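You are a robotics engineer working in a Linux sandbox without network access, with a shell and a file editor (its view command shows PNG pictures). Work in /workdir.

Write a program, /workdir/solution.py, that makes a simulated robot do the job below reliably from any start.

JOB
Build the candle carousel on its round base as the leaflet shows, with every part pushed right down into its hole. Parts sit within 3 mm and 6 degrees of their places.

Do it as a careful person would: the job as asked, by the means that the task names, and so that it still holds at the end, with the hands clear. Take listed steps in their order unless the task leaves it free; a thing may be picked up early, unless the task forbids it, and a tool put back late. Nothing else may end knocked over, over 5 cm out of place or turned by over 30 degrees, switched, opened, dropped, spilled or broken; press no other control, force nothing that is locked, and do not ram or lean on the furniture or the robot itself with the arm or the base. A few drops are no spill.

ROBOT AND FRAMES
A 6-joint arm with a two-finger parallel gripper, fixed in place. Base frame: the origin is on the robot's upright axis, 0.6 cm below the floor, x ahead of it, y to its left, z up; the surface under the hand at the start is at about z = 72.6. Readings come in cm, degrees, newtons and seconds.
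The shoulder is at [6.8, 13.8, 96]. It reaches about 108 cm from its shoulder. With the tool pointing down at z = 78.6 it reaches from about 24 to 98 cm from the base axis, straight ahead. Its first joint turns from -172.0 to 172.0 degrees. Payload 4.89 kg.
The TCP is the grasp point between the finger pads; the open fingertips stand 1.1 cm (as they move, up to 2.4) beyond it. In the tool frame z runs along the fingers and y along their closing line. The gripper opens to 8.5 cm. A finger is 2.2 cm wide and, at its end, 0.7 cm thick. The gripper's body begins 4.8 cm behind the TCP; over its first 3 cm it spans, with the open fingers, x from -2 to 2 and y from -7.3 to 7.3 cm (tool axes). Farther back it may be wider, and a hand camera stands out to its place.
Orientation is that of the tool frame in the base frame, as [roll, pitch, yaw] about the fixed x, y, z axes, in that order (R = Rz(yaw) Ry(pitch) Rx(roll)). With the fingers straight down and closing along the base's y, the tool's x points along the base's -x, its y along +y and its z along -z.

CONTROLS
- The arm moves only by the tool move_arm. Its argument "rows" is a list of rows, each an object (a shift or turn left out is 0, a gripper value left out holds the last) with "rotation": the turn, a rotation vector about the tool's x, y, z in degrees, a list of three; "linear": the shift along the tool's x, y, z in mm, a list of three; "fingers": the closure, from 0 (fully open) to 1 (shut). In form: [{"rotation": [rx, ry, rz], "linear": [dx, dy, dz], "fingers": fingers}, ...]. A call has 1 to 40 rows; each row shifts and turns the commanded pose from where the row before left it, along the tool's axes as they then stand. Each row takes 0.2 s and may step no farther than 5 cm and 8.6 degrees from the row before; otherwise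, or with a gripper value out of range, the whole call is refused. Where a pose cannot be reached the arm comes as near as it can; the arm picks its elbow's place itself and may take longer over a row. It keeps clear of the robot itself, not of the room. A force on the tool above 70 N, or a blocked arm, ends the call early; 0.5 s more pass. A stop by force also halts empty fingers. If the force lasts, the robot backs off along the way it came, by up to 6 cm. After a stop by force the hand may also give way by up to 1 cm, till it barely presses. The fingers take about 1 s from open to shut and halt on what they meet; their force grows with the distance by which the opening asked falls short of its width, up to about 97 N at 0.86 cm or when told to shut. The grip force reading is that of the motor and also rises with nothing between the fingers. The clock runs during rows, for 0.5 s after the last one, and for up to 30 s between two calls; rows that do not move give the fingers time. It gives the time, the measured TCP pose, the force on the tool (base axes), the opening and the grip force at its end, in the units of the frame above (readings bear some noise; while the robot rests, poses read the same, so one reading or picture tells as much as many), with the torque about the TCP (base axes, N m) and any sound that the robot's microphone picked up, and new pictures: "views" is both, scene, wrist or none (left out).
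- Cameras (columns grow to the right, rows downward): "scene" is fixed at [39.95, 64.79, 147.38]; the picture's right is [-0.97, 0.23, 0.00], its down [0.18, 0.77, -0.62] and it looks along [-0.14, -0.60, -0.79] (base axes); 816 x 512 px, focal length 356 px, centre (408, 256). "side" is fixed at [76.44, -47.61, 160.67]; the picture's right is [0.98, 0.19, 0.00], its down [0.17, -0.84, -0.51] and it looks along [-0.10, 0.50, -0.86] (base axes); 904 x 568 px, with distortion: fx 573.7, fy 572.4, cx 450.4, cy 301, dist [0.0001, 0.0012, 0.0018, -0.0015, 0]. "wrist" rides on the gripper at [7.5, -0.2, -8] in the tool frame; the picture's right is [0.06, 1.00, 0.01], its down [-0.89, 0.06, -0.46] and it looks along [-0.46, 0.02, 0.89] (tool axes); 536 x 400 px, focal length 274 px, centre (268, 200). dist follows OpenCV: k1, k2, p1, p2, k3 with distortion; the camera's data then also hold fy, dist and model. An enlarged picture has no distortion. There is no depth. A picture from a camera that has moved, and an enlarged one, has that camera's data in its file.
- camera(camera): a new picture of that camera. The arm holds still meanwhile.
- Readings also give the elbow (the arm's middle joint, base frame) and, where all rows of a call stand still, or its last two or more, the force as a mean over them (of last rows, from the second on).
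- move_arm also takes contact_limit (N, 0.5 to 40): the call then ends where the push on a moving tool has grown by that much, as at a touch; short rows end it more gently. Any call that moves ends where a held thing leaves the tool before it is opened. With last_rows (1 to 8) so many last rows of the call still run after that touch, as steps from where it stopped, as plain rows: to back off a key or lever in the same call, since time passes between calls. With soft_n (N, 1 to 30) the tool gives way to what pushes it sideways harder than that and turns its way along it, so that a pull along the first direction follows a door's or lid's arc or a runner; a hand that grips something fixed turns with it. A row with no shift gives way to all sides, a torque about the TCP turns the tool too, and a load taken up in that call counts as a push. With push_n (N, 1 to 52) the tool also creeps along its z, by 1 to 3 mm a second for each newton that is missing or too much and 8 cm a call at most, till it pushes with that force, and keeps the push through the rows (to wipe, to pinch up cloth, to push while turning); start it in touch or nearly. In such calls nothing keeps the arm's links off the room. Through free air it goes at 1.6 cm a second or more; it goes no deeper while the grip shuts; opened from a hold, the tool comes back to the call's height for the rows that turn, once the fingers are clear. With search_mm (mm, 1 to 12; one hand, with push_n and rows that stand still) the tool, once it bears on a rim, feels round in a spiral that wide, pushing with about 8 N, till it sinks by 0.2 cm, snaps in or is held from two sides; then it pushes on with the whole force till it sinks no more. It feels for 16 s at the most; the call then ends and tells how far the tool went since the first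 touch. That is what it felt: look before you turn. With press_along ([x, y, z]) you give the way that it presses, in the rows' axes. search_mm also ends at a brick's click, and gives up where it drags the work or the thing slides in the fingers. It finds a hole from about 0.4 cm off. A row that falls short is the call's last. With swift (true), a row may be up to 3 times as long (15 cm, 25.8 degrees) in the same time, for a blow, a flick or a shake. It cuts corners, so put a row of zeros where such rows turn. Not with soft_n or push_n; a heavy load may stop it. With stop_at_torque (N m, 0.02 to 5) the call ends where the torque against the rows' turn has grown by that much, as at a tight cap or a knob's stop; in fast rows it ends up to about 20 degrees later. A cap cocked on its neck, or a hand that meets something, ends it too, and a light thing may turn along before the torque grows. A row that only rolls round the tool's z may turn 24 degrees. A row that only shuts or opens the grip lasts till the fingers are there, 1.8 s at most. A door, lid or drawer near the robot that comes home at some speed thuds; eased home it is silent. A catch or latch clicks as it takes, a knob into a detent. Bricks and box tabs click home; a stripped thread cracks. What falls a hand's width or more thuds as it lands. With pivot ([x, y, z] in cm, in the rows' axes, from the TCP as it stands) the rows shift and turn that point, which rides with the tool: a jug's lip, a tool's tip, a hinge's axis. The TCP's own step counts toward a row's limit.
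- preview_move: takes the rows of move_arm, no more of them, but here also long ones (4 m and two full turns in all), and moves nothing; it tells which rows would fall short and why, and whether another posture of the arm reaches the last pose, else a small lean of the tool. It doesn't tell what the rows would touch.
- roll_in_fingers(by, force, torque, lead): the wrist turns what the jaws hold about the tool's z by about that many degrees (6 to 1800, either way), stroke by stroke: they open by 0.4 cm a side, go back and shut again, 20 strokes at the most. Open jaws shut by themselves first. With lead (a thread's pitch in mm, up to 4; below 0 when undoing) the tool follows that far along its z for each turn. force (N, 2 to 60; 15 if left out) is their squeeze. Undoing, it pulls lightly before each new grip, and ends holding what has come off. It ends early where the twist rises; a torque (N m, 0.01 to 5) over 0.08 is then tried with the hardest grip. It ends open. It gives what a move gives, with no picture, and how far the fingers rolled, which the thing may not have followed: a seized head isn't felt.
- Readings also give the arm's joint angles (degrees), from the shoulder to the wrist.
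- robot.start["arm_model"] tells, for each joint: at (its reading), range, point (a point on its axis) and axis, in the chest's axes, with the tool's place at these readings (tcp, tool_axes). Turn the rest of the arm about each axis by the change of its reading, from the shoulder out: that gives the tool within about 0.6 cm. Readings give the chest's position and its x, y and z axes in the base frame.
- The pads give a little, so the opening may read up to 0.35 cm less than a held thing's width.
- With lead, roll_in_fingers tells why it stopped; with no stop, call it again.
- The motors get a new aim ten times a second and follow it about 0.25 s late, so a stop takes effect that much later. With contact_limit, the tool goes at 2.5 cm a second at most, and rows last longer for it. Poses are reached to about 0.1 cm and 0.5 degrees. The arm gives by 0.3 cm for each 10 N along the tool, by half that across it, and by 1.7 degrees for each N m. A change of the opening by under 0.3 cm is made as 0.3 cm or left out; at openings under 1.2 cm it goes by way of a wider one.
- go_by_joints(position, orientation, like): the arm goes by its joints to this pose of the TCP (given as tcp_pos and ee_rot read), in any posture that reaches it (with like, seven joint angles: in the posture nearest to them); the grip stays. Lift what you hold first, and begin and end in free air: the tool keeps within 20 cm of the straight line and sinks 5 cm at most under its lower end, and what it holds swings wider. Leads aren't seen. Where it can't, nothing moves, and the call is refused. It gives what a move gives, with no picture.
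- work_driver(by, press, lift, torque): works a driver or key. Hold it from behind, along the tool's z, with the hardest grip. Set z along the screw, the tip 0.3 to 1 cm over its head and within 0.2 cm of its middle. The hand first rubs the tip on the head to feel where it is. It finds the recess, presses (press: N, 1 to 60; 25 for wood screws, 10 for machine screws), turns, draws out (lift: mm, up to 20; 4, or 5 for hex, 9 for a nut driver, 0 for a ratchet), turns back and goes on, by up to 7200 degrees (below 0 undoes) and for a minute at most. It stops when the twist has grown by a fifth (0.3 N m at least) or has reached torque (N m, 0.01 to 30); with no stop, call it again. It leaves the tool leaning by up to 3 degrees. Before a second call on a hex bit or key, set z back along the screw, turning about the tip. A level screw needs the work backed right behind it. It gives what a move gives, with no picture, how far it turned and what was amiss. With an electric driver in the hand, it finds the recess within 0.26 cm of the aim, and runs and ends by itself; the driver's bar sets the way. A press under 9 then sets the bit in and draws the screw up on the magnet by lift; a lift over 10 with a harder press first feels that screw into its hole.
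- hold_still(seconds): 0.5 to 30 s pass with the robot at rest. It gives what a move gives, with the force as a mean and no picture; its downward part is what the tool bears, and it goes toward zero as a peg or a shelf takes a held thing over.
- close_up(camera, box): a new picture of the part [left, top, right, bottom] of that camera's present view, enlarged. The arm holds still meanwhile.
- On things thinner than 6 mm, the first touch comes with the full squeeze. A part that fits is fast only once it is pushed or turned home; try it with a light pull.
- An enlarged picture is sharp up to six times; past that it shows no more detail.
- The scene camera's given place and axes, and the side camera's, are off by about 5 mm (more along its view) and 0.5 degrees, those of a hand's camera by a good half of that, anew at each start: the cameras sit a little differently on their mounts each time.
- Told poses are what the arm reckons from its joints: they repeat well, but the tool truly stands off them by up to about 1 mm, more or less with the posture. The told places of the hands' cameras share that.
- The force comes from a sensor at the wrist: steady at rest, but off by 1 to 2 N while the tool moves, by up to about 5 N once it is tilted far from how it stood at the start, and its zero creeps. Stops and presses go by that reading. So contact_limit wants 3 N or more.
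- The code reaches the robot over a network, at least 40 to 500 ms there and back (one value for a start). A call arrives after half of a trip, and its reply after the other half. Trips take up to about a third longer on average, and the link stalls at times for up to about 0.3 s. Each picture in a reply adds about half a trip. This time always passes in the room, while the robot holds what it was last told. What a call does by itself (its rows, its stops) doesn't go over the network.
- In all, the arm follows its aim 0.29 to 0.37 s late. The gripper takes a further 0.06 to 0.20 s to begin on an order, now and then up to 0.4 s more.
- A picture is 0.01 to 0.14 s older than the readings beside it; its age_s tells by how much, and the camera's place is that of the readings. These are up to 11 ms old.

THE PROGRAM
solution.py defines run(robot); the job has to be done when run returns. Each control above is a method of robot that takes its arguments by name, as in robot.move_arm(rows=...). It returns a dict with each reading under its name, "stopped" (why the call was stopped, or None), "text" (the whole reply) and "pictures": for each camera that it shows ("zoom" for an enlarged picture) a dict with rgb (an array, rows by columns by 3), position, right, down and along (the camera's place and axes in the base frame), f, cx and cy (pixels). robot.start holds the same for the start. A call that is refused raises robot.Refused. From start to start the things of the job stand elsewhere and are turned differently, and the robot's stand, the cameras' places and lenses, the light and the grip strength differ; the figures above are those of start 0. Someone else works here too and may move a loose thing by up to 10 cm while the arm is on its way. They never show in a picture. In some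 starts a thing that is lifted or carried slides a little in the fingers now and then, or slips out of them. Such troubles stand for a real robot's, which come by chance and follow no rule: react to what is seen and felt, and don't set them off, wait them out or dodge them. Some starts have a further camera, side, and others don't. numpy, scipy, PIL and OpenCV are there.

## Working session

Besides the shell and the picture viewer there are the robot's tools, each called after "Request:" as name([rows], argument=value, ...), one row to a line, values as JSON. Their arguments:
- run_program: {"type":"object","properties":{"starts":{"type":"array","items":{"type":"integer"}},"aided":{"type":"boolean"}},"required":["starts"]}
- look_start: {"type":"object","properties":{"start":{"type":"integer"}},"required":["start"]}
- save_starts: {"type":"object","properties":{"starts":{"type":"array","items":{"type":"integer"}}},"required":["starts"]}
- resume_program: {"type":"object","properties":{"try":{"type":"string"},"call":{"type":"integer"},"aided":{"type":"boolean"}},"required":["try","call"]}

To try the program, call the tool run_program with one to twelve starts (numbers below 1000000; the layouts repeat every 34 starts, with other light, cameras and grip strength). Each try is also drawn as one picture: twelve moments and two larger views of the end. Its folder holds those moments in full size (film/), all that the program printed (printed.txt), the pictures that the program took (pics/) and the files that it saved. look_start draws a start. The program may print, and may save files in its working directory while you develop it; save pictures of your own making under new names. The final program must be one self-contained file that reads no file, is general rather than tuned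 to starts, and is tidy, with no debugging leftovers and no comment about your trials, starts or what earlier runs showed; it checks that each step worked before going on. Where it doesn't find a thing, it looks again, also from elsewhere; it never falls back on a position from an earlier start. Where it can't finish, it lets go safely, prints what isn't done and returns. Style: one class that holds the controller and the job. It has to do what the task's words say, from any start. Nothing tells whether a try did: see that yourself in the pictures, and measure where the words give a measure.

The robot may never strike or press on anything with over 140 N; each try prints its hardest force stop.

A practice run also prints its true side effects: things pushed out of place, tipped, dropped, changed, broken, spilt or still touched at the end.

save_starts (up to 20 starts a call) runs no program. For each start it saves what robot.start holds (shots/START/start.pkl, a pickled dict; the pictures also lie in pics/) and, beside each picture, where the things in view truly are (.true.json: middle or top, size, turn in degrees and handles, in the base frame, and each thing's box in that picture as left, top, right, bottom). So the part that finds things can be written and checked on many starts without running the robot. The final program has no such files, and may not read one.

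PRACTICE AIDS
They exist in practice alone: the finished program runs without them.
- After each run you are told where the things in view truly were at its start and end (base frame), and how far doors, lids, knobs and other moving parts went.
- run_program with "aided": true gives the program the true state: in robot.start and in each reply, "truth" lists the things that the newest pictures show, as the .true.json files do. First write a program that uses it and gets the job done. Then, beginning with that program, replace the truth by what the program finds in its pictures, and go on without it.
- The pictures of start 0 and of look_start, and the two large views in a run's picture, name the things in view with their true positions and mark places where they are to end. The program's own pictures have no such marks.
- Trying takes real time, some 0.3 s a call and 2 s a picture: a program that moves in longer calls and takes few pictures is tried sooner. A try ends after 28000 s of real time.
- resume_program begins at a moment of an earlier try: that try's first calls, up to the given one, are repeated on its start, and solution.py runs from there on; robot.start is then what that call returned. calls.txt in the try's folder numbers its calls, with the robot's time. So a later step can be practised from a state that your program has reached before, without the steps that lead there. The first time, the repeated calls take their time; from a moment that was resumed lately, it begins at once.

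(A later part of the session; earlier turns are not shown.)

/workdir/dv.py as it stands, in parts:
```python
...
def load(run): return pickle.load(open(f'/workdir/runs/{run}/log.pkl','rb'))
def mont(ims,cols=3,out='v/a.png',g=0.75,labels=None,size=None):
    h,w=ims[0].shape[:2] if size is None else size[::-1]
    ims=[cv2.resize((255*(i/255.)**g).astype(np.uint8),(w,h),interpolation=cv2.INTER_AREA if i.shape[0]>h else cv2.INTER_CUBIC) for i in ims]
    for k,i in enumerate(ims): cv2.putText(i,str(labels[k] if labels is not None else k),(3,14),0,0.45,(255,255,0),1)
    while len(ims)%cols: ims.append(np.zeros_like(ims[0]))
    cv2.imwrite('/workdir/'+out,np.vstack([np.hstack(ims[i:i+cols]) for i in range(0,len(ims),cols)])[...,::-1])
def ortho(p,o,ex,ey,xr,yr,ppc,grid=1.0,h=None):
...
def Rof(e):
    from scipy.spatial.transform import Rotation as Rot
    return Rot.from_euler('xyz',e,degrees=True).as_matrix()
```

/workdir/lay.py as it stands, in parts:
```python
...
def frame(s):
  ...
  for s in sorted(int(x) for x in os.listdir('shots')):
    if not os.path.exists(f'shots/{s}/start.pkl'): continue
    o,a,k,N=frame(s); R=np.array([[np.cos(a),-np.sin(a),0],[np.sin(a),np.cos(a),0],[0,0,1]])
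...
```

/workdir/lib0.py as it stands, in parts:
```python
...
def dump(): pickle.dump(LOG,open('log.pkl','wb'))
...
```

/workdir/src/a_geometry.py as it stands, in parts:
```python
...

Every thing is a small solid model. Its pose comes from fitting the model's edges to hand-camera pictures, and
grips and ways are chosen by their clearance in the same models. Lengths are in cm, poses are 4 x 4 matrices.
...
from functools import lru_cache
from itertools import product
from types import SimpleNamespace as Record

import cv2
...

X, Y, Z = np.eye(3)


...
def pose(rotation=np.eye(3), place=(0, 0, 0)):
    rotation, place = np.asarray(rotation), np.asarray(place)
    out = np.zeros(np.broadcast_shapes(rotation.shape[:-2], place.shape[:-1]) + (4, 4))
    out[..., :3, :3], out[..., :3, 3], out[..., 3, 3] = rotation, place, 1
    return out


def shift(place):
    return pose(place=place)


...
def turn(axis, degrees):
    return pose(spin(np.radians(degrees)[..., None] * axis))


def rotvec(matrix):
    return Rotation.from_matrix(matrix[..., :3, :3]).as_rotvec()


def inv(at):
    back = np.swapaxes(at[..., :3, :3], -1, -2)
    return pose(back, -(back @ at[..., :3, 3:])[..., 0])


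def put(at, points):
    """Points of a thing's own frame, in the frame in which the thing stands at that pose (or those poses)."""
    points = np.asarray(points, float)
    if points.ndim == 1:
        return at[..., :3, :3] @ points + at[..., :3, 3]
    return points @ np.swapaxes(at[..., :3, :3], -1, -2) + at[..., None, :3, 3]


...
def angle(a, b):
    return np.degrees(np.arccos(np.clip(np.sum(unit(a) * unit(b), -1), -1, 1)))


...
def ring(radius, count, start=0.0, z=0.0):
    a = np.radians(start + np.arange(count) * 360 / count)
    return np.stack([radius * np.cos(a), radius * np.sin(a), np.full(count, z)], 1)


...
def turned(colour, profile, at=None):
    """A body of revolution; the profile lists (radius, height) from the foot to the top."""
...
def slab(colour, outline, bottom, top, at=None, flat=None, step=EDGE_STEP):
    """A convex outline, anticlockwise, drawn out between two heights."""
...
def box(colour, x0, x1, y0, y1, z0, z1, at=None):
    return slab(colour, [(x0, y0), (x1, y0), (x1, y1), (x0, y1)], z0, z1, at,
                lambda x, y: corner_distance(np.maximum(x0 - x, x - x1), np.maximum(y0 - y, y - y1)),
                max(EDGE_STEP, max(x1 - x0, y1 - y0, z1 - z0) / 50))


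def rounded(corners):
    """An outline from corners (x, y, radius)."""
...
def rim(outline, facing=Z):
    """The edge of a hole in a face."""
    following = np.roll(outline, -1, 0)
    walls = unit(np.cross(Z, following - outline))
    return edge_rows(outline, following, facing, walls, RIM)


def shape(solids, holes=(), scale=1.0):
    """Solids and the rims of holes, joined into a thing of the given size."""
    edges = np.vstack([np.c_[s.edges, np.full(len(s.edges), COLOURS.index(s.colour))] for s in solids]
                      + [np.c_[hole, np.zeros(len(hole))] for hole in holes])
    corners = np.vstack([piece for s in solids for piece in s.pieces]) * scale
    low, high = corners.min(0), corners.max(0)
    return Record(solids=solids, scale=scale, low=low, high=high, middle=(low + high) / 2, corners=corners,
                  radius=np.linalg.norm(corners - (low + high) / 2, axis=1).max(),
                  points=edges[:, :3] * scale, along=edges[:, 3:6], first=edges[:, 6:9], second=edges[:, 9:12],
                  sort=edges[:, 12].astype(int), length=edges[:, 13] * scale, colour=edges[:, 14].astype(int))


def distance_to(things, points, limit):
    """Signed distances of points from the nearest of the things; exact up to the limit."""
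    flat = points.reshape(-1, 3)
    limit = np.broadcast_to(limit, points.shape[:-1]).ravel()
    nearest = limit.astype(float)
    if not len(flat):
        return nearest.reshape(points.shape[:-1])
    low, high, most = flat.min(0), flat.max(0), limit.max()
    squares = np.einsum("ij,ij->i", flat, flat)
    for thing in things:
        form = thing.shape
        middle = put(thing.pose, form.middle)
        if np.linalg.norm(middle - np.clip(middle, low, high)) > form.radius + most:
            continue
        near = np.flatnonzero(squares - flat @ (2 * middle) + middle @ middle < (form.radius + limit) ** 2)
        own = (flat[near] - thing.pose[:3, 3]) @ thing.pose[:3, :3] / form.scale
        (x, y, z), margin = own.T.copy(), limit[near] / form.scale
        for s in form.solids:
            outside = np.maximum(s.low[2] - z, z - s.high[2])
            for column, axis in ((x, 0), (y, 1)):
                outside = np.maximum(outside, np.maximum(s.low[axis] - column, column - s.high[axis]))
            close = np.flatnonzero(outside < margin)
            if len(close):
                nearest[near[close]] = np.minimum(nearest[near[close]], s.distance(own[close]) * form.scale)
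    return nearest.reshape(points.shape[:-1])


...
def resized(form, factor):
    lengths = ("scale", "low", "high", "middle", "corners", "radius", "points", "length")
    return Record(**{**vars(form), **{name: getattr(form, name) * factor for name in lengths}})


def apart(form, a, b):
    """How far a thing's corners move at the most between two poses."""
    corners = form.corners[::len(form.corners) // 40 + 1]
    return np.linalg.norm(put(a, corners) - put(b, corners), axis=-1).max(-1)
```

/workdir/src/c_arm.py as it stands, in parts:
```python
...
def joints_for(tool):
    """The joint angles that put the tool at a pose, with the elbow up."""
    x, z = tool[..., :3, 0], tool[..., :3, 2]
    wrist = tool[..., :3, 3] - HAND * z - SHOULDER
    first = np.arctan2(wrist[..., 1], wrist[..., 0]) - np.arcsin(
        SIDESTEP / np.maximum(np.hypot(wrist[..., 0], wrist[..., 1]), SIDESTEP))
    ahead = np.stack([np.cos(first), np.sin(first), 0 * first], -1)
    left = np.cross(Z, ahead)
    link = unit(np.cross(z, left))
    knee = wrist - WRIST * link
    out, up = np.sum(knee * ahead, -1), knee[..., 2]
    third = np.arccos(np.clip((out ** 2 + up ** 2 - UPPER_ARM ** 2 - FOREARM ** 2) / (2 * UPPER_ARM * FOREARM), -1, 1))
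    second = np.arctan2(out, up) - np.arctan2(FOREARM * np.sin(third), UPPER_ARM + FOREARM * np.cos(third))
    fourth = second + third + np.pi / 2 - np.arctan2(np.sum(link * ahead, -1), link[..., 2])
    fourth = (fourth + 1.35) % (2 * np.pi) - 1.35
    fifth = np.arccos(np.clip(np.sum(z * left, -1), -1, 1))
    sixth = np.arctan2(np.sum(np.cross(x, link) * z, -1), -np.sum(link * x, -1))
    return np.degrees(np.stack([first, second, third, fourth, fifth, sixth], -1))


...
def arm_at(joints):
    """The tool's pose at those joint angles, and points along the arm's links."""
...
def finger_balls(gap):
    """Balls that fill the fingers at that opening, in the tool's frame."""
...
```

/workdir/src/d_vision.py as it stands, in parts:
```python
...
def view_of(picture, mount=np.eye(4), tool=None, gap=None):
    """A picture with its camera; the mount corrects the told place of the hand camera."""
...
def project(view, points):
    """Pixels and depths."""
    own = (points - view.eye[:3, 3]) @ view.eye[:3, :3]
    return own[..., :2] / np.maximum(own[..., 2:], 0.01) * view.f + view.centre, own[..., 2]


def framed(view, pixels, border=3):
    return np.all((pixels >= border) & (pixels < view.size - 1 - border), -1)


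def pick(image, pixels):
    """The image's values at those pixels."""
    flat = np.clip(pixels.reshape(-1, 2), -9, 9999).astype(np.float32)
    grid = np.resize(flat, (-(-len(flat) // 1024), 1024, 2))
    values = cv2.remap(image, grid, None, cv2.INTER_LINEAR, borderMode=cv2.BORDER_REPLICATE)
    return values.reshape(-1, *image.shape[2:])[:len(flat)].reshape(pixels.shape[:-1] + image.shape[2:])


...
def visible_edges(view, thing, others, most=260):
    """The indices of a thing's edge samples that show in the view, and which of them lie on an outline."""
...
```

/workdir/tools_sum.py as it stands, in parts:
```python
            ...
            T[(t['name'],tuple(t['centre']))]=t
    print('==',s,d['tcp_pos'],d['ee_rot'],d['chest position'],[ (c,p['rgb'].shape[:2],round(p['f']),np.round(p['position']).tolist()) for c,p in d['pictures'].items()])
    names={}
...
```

View /workdir/v/a.png

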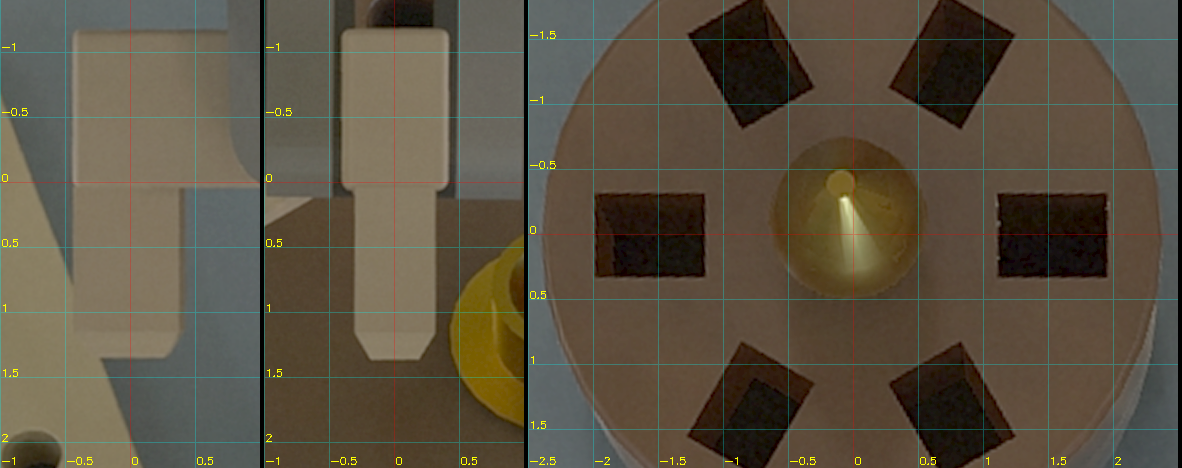

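```bash
cd /workdir && cat > src/b_things.py <<'E'


# ---------------------------------------------------------------- the things of the job, at their nominal size

COLOURS = ("dark", "blue", "wood", "brown", "red", "green", "white", "brass", "steel")
ORDER = {"turntable": 1, "tree": 3, "pillar": 4, "cross": 1, "candle": 4, "hub": 1, "vane": 6}
TABLE, BASE_TOP, BOSS_TOP, CUP_TOP, DISC_TOP, HUB_TOP = -0.87, 1.6, 2.25, 3.33, 2.08, 2.65
PILLAR_HOLES, CUPS, TREE_HOLES = ring(6.8, 4, 45, BASE_TOP), ring(9, 4, 0, CUP_TOP), ring(3.2, 3, 0, DISC_TOP)
SLOTS = turn(Z, np.arange(6) * 60) @ shift([1.55, 0, HUB_TOP])


@lru_cache(None)
def model(kind):
    if kind == "tray":
        return shape([box("blue", -21, 17, -36.45, 36.45, TABLE, 0),
                      box("red", -21, 17, 34.75, 35.9, 0, 1.58), box("red", -21, 17, -35.9, -34.75, 0, 1.58),
                      box("wood", -18.1, -15.35, -6.25, 9.25, 0, 1.0), box("wood", -17.2, -8.2, 14.7, 17.7, 0, 1.4),
                      box("wood", 4.3, 13.3, 14.7, 17.7, 0, 1.4), box("wood", -18.4, 14.5, 21.57, 23.95, 0, 2.2),
                      box("wood", 3.4, 13.27, -33.45, -24.4, 0, 1.6), box("wood", 8.3, 12.7, -19.55, -15.2, 0, 1.6)])
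    if kind == "base":
        cup = [(1.1, BASE_TOP), (1.7, 1.83), (1.04, 1.86), (1.04, 3.0), (1.12, CUP_TOP)]
        return shape([turned("brown", [(10.8, 0), (10.96, 0.15), (10.96, 1.45), (10.9, BASE_TOP)]),
                      turned("brass", [(1.58, BASE_TOP), (1.5, BOSS_TOP)])]
                     + [turned("brass", cup, shift(place)) for place in ring(9, 4)],
                     [rim(ring(0.66, 32) + hole) for hole in PILLAR_HOLES]
                     + [rim(ring(0.835, 32) + hole) for hole in CUPS] + [rim(ring(0.455, 24, 0, BOSS_TOP))])
    if kind == "room":
        return shape([box("dark", -28, 60, -44, 90, -6, TABLE), box("dark", -30, 8, 46, 90, TABLE, 55),
                      box("dark", -30, 50, -90, -46, -6, 18)])
    if kind == "leaflet":
        return shape([box("white", 0, 0.2, -21, 21, 0, 30, turn(Y, 25))])
    if kind == "turntable":
        return shape([turned("white", [(4.99, 1.32), (4.99, DISC_TOP)]),
                      turned("steel", [(0.1, 0), (0.295, 0.4), (0.295, 19.6), (0.1, 20)]),
                      turned("red", [(0.5, 8.3), (0.8, 8.68), (0.8, 11.08), (0.5, 11.5)])],
                     [rim(ring(0.395, 24) + hole) for hole in TREE_HOLES])
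    if kind == "tree":
        return shape([turned("green", [(1.3, 1.3), (1.3, 2.2), (0.82, 2.7), (1.0, 2.7), (1.0, 3.6), (0.55, 4.1),
                                       (0.7, 4.1), (0.7, 4.73), (0.05, 6.12)]),
                      turned("wood", [(0.2, 0), (0.35, 0.2), (0.35, 0.7)]), turned("brown", [(0.74, 0.7), (0.74, 1.3)])])
    if kind == "pillar":
        return shape([turned("wood", [(0.42, 0), (0.6, 0.3), (0.6, 1.3), (1.12, 1.3), (1.12, 2.1), (0.75, 2.8),
                                      (0.9, 3.4), (0.75, 4), (0.9, 4.7), (0.9, 11.25), (0.74, 12), (0.91, 12.6),
                                      (0.72, 13.2), (0.9, 13.6), (0.9, 14.3), (0.4, 14.3), (0.4, 15.5), (0.13, 16)])])
    if kind == "cross":
        bar = rounded([(-8, -1.09, 0.82), (8, -1.09, 0.82), (8, 1.09, 0.82), (-8, 1.09, 0.82)])
        return shape([slab("red", bar, 0.03, 0.97, turn(Z, yaw)) for yaw in (0, 90)],
                     [rim(ring(0.467, 24) + hole) for hole in ring(6.8, 4, 0, 0.97)] + [rim(ring(0.357, 24, 0, 0.97))])
    if kind == "candle":
        return shape([turned("red", [(0.58, 0), (0.7, 0.15), (0.7, 7.22), (0.25, 8)]),
                      turned("white", [(0.06, 8), (0.06, 8.75)])])
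    if kind == "hub":
        mouth = [(-0.418, -0.318, 0), (0.418, -0.318, 0), (0.418, 0.318, 0), (-0.418, 0.318, 0)]
        return shape([turned("brown", [(2.2, 0), (2.36, 0.15), (2.36, HUB_TOP)]),
                      turned("brass", [(0.41, HUB_TOP), (0.59, 3.1), (0.545, 3.42), (0.09, 4.2)])],
                     [rim(put(slot, mouth)) for slot in SLOTS])
    blade = rounded([(3.4, -1.1, 0), (9.8, -2.6, 1.2), (9.8, 2.6, 1.2), (3.4, 1.1, 0)])
    peg = [(-0.3, 0), (-0.3, -1.1), (-0.18, -1.3), (0.18, -1.3), (0.3, -1.1), (0.3, 0)]
    return shape([slab("wood", blade, -0.13, 0.13, BLADE), box("wood", -0.395, 4.2, -0.395, 0.395, 0.015, 1.185),
                  slab("wood", peg, -0.395, 0.395, pose(np.stack([Y, Z, X], 1)))])


def thing_at(kind, at, scale=1.0):
    return Record(kind=kind, shape=resized(model(kind), scale), pose=at)
E
python3 - <<'E'
s=open('/workdir/src/b_things.py').read()
s=s.replace('''shift([1.55, 0, HUB_TOP])
''','''shift([1.55, 0, HUB_TOP])
BLADE = shift(0.6 * Z) @ turn(X, 30)
''')
open('/workdir/src/b_things.py','w').write(s)
s=open('/workdir/src/a_geometry.py').read()
a=s.index('def shape('); b=s.index('def distance_to')
s=s[:a]+'''def shape(solids, holes=()):
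    """Solids and the rims of holes, joined into one."""
    edges = np.vstack([np.c_[s.edges, np.full(len(s.edges), COLOURS.index(s.colour))] for s in solids]
                      + [np.c_[hole, np.zeros(len(hole))] for hole in holes])
    points = edges[:, :3]
    middle = (points.min(0) + points.max(0)) / 2
    return Record(solids=solids, scale=1.0, middle=middle, radius=np.linalg.norm(points - middle, axis=1).max() + 0.2,
                  skin=spread_out(points, 160), points=points, along=edges[:, 3:6], first=edges[:, 6:9],
                  second=edges[:, 9:12], sort=edges[:, 12].astype(int), length=edges[:, 13],
                  colour=edges[:, 14].astype(int))


def spread_out(points, count):
    """So many of the points, each as far as can be from those before it."""
    gaps, chosen = np.linalg.norm(points - points.mean(0), axis=1) + 1e3, []
    for _ in range(count):
        chosen.append(points[gaps.argmax()])
        gaps = np.minimum(gaps, np.linalg.norm(points - chosen[-1], axis=1))
    return np.array(chosen)


'''+s[b:]
s=s.replace('("scale", "low", "high", "middle", "corners", "radius", "points", "length")','("scale", "middle", "radius", "skin", "points", "length")')
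s=s.replace('''    """How far a thing's corners move at the most between two poses."""
    corners = form.corners[::len(form.corners) // 40 + 1]
    return np.linalg.norm(put(a, corners) - put(b, corners), axis=-1).max(-1)''','''    """How far a thing's points move at the most between two poses."""
    return np.linalg.norm(put(a, form.skin[:24]) - put(b, form.skin[:24]), axis=-1).max(-1)''')
s=s.replace('from types import SimpleNamespace as Record\n','').replace('''X, Y, Z = np.eye(3)
''','''X, Y, Z = np.eye(3)
''').replace('from itertools import product\n','from itertools import product\nfrom types import SimpleNamespace as Record\n')
open('/workdir/src/a_geometry.py','w').write(s)
E
cat > base.py <<'E'
import glob,pickle,time,os,sys
for f in sorted(glob.glob('/workdir/src/[a-y]_*.py')): exec(compile(open(f).read(),f,'exec'))
from dv import load,mont,Rof
np.set_printoptions(suppress=True,linewidth=200,precision=3)
def overlay(view,things,others=(),z=2):
    im=np.clip(view.image,0,255).astype(np.uint8); im=cv2.resize(im,None,fx=z,fy=z,interpolation=cv2.INTER_CUBIC)
    for t in things:
        c,o=visible_edges(view,t,[x for x in list(things)+list(others) if x is not t],600)
        for q,oo in zip(project(view,put(t.pose,t.shape.points[c]))[0],o): cv2.circle(im,tuple(np.round((q*z+(z-1)/2)*8).astype(int)),6,(0,255,0) if oo else (0,255,255),-1,cv2.LINE_AA,3)
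    return im
E
cat > src/e_finding.py <<'E'


# ---------------------------------------------------------------- finding things

def finger_mask(view):
    """Where the hand hides the view."""
    mask = np.zeros(view.size[::-1], np.uint8)
    if view.tool is not None:
        balls = finger_balls(round(view.gap, 1))
        pixels, depth = project(view, put(view.tool, balls[:, :3]))
        for pixel, radius in zip(pixels.astype(int), (1.5 * balls[:, 3] + 0.1) * view.f / depth):
            cv2.circle(mask, pixel.tolist(), int(radius), 1, -1)
        mask[max(int(project(view, put(view.tool, -3.5 * Z))[0][1]), 0):] = 1
    return mask


def match_tray(views, height):
    """The tray's rough pose from the pattern of its cool and warm colours, and how well that fits."""
    grid = np.stack(np.meshgrid(np.arange(-20, 151), np.arange(-100, 101), [height], indexing="ij"), -1)[:, :, 0]
    total, count = np.zeros((2, *grid.shape[:2]), np.float32)
    for view in views:
        pixels, depth = project(view, grid)
        smooth = np.log(cv2.GaussianBlur(view.image, (0, 0), 1.5) + 8)
        seen = (framed(view, pixels) & (depth > 5) & (pick(finger_mask(view), pixels) == 0)).astype(np.float32)
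        cool = pick(smooth[..., 2] - smooth[..., 0], pixels) * seen
        cool -= cv2.GaussianBlur(cool, (0, 0), 7) / (cv2.GaussianBlur(seen, (0, 0), 7) + 1e-6)
        total += np.clip(cool, -0.2, 0.2) * seen
        count += seen
    plan = total / np.maximum(count, 1)
    cells = np.stack(np.meshgrid(np.arange(-46, 47), np.arange(-46, 47), [0.0], indexing="ij"), -1)[:, :, 0]
    fixtures, best = [thing_at(kind, np.eye(4)) for kind in ("tray", "base")], (-1, None)
    for yaw in range(0, 360, 3):
        own = put(turn(Z, -yaw), cells)
        outside = distance_to(fixtures, own - 0.4 * Z, 5.0)
        blue = (outside < 0) & (distance_to(fixtures, own + 0.5 * Z, 1.0) > 0)
        pattern = blue - cv2.GaussianBlur(blue.astype(np.float32), (0, 0), 7)
        pattern = (np.clip(pattern, -0.3, 0.3) * (outside < 4)).astype(np.float32)
        scores = cv2.matchTemplate(plan, pattern, cv2.TM_CCORR) / np.abs(pattern).sum() / 0.2
        i, j = np.unravel_index(scores.argmax(), scores.shape)
        if scores[i, j] > best[0]:
            best = scores[i, j], shift(grid[i + 46, j + 46]) @ turn(Z, yaw)
    return best
E
cat > q3.py <<'E'
from base import *
from lay import frame
for s in sorted(int(x) for x in os.listdir('shots')):
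    if not os.path.exists(f'shots/{s}/start.pkl'): continue
    st=pickle.load(open(f'shots/{s}/start.pkl','rb'))
    o,a,k,N=frame(s); T=shift(o)@turn(Z,np.degrees(a))@shift(-np.array([10.16,-16.85,0])*k) if np.isfinite(a) else np.eye(4)
    tool=pose(Rof(st['ee_rot']),st['tcp_pos'])
    vs=[view_of(p,tool=tool if n=='wrist' else None,gap=8.5) for n,p in st['pictures'].items()]
    t=time.time(); sc,P=match_tray(vs,73.0); D=inv(T)@P
    j=joints_for(tool); e=np.abs(arm_at(j)[0]-tool).max()
    print(s,len(vs),'%.2f'%sc,D[:2,3].round(1),np.degrees(rotvec(D))[2].round(0),'%.1fs'%(time.time()-t),'tcp',put(inv(P),tool[:3,3]).round(0),j.round(0),np.abs(j-np.delete(st['joint angles'],2)).max().round(1),e.round(3),st['chest position'])
E
python3 q3.py 2>&1 | grep -v Warn
```

```text
  return _methods._mean(a, axis=axis, dtype=dtype,
  ret = ret.dtype.type(ret / rcount)
0 3 0.40 [ 0.1 -0.7] -1.0 0.7s tcp [-10.  13.  35.] [-3. -0. 99. 99. 90. -3.] 0.0 0.0 [0.01, -0.01, 96.0]
1 3 0.35 [-0.4 -1. ] 1.0 0.5s tcp [-14.  38.  28.] [ 38. -11. 120. 109.  90.  37.] 0.1 0.0 [-0.02, -0.01, 95.99]
2 3 0.32 [ 0.4 -0.1] 2.0 0.5s tcp [ 2. 25. 29.] [ 41.  12.  94. 106.  90.  41.] 0.1 0.0 [-0.0, -0.0, 96.01]
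3 3 0.31 [-2.8 -2.5] 3.0 0.5s tcp [-12.  -7.  26.] [  4.  12.  99. 112.  90.   4.] 0.1 0.0 [0.01, -0.0, 96.0]
4 3 0.43 [ 0.  -0.4] -0.0 0.5s tcp [-26. -14.  34.] [  7.   0. 101. 101.  90.   7.] 0.1 0.0 [0.02, -0.0, 95.98]
5 3 0.42 [-0.2 -0.8] 0.0 0.5s tcp [-33. -19.  33.] [ -0.   0. 102. 102.  90.  -0.] 0.1 0.0 [0.0, 0.01, 96.0]
6 3 0.37 [ 0.4 -1.8] -1.0 0.5s tcp [-13.  18.  35.] [ 6. -0. 99. 99. 90.  6.] 0.1 0.0 [0.0, -0.01, 95.98]
7 3 0.29 [-0.2 -1.4] 2.0 0.5s tcp [-15.  37.  24.] [ 56.  -2. 119. 117.  90.  56.] 0.0 0.0 [0.01, 0.0, 95.99]
8 3 0.35 [-2.1 -1.7] -1.0 0.5s tcp [-15. -14.  33.] [ 13.   6.  96. 102.  90.  13.] 0.1 0.0 [-0.0, -0.02, 96.02]
9 3 0.34 [-1.6 -1.9] 1.0 0.5s tcp [-20.  -7.  32.] [  1.   5.  98. 103.  90.   1.] 0.1 0.0 [0.0, 0.0, 96.0]
10 3 0.32 [-1.  -1.4] 1.0 0.5s tcp [-13.  40.  26.] [ 50.  11. 100. 111.  90.  50.] 0.1 0.0 [-0.01, -0.02, 96.01]
11 3 0.39 [-0.3 -1. ] -1.0 0.5s tcp [-15.  34.  30.] [ 48.   4. 103. 107.  90.  48.] 0.0 0.0 [0.0, 0.01, 96.0]
12 3 0.40 [0.4 0.4] 1.0 0.5s tcp [-6. 11. 32.] [  6.   1. 103. 103.  90.   6.] 0.1 0.0 [0.01, -0.02, 96.01]
13 3 0.38 [-0.3 -1.2] 1.0 0.6s tcp [-46. -25.  27.] [-25.  -2. 113. 111.  90. -25.] 0.1 0.0 [0.01, -0.01, 95.99]
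14 3 0.35 [ 0.6 -1.1] -0.0 0.5s tcp [-32.  -5.  33.] [-16.  -0. 102. 102.  90. -16.] 0.1 0.0 [-0.0, -0.0, 95.99]
15 3 0.45 [-1.2 -2.4] 2.0 0.5s tcp [-15.  -0.  26.] [  0.   3. 110. 113.  90.   0.] 0.1 0.0 [0.0, -0.0, 96.0]
17 3 0.33 [66. 17.] 36.0 0.5s tcp [-22. -12.  27.] [-23.   2. 109. 111.  90. -23.] 0.1 0.0 [-0.01, 0.01, 96.0]
18 3 0.38 [ 0.9 -1.9] 0.0 0.6s tcp [-32. -24.  30.] [-35.  -7. 113. 106.  90. -35.] 0.0 0.0 [-0.0, 0.01, 96.01]
19 3 0.42 [-1.   0.1] 0.0 0.5s tcp [-15.  22.  32.] [ 25.   1. 103. 104.  90.  25.] 0.1 0.0 [0.02, 0.0, 96.0]
20 3 0.31 [-0.2 -1.8] 1.0 0.5s tcp [-24.  37.  32.] [ 31. -10. 112. 103.  90.  31.] 0.0 0.0 [0.02, 0.01, 96.01]
21 3 0.30 [ 0.1 -1.5] -0.0 0.5s tcp [-16.  -7.  34.] [-10.   8.  92. 100.  90. -10.] 0.0 0.0 [-0.01, 0.01, 95.99]
22 3 0.35 [-0.4 -1.8] 0.0 0.5s tcp [-26. -10.  33.] [-11.   0. 102. 102.  90. -11.] 0.0 0.0 [0.03, 0.01, 96.01]
23 3 0.34 [-2.1 -1. ] 1.0 0.5s tcp [-10.  31.  29.] [ 55.  18.  88. 106.  90.  55.] 0.1 0.0 [-0.01, 0.0, 96.0]
24 3 0.38 [-0.7 -1.5] 0.0 0.5s tcp [-13.  -7.  33.] [  8.   4.  98. 102.  90.   8.] 0.0 0.0 [0.0, 0.0, 96.0]
25 3 0.38 [-0.1 -0.9] 0.0 0.5s tcp [-25.   3.  31.] [  8.   1. 104. 105.  90.   8.] 0.1 0.0 [-0.0, 0.0, 96.0]
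26 3 0.29 [ 0.1 -0. ] 1.0 0.5s tcp [-9. 40. 24.] [ 39.  13. 101. 114.  90.  39.] 0.0 0.0 [-0.02, -0.02, 95.99]
27 3 0.39 [ 0.5 -0.2] -0.0 0.5s tcp [-17.  27.  35.] [ 32. -12. 109.  97.  90.  32.] 0.1 0.0 [-0.01, -0.02, 95.99]
28 3 0.43 [ 4.4 -1.1] 4.0 0.5s tcp [-15.  17.  29.] [ 27. -15. 122. 107.  90.  27.] 0.1 0.0 [0.01, -0.0, 96.01]
29 3 0.35 [ 0.6 -1.1] 0.0 0.5s tcp [-39. -20.  34.] [-41.  -9. 109. 100.  90. -41.] 0.1 0.0 [0.01, -0.02, 96.01]
30 3 0.45 [ 0.  -1.2] 0.0 0.5s tcp [-30. -24.  27.] [-25.   9. 101. 110.  90. -25.] 0.1 0.0 [-0.01, -0.02, 96.0]
31 3 0.42 [-0.5 -0.7] -1.0 0.5s tcp [-21.  -8.  34.] [  4.  -0. 101. 101.  90.   4.] 0.1 0.0 [-0.01, 0.01, 96.01]
32 3 0.35 [1.6 0. ] 1.0 0.5s tcp [-16.  19.  35.] [ 21.   3.  96. 100.  90.  21.] 0.0 0.0 [0.01, -0.0, 96.0]
33 3 0.29 [-1.3 -1.6] 0.0 0.5s tcp [-7. 38. 26.] [ 58.  15.  96. 110.  90.  58.] 0.1 0.0 [-0.0, 0.01, 96.01]
34 3 0.33 [ 0.1 -0.7] -1.0 0.5s tcp [-5. 21. 26.] [  7.   6. 106. 113.  90.   7.] 0.0 0.0 [-0.01, 0.0, 96.0]
35 3 0.38 [ 0.4 -1.6] 1.0 0.6s tcp [-36. -32.  32.] [-50.  12.  90. 102.  90. -50.] 0.0 0.0 [0.01, -0.01, 96.0]
36 3 0.37 [ 0.3 -0.2] -1.0 0.5s tcp [-2. 39. 35.] [56. 10. 89. 99. 90. 56.] 0.1 0.0 [-0.0, 0.0, 96.0]
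50 3 0.37 [-0.1 -0.4] 2.0 0.6s tcp [-30. -12.  26.] [-17. -14. 125. 111.  90. -17.] 0.1 0.0 [-0.0, -0.01, 95.99]
```

```bash
cd /workdir && cat > q4.py <<'E'
from base import *
from dv import ortho
ims=[];lab=[];TT={}
for s in sorted(int(x) for x in os.listdir('shots')):
    if not os.path.exists(f'shots/{s}/start.pkl'): continue
    st=pickle.load(open(f'shots/{s}/start.pkl','rb'))
    tool=pose(Rof(st['ee_rot']),st['tcp_pos'])
    vs=[view_of(p,tool=tool if n=='wrist' else None,gap=8.5) for n,p in st['pictures'].items()]
    sc,P=match_tray(vs,73.0); TT[s]=P
    c=[(angle(p['position']-put(P,[-10,50,0]),Z),n) for n,p in st['pictures'].items() if n!='wrist']
    p=st['pictures'][min(c)[1]]
    ims.append(ortho(p,P[:3,3]-Z,P[:3,0],-P[:3,1],(-40,50),(-80,60),2.2,20)); lab.append(s)
pickle.dump(TT,open('trays.pkl','wb'))
mont(ims,9,g=1,labels=lab)
E
python3 q4.py
```

```text
(no output)
```

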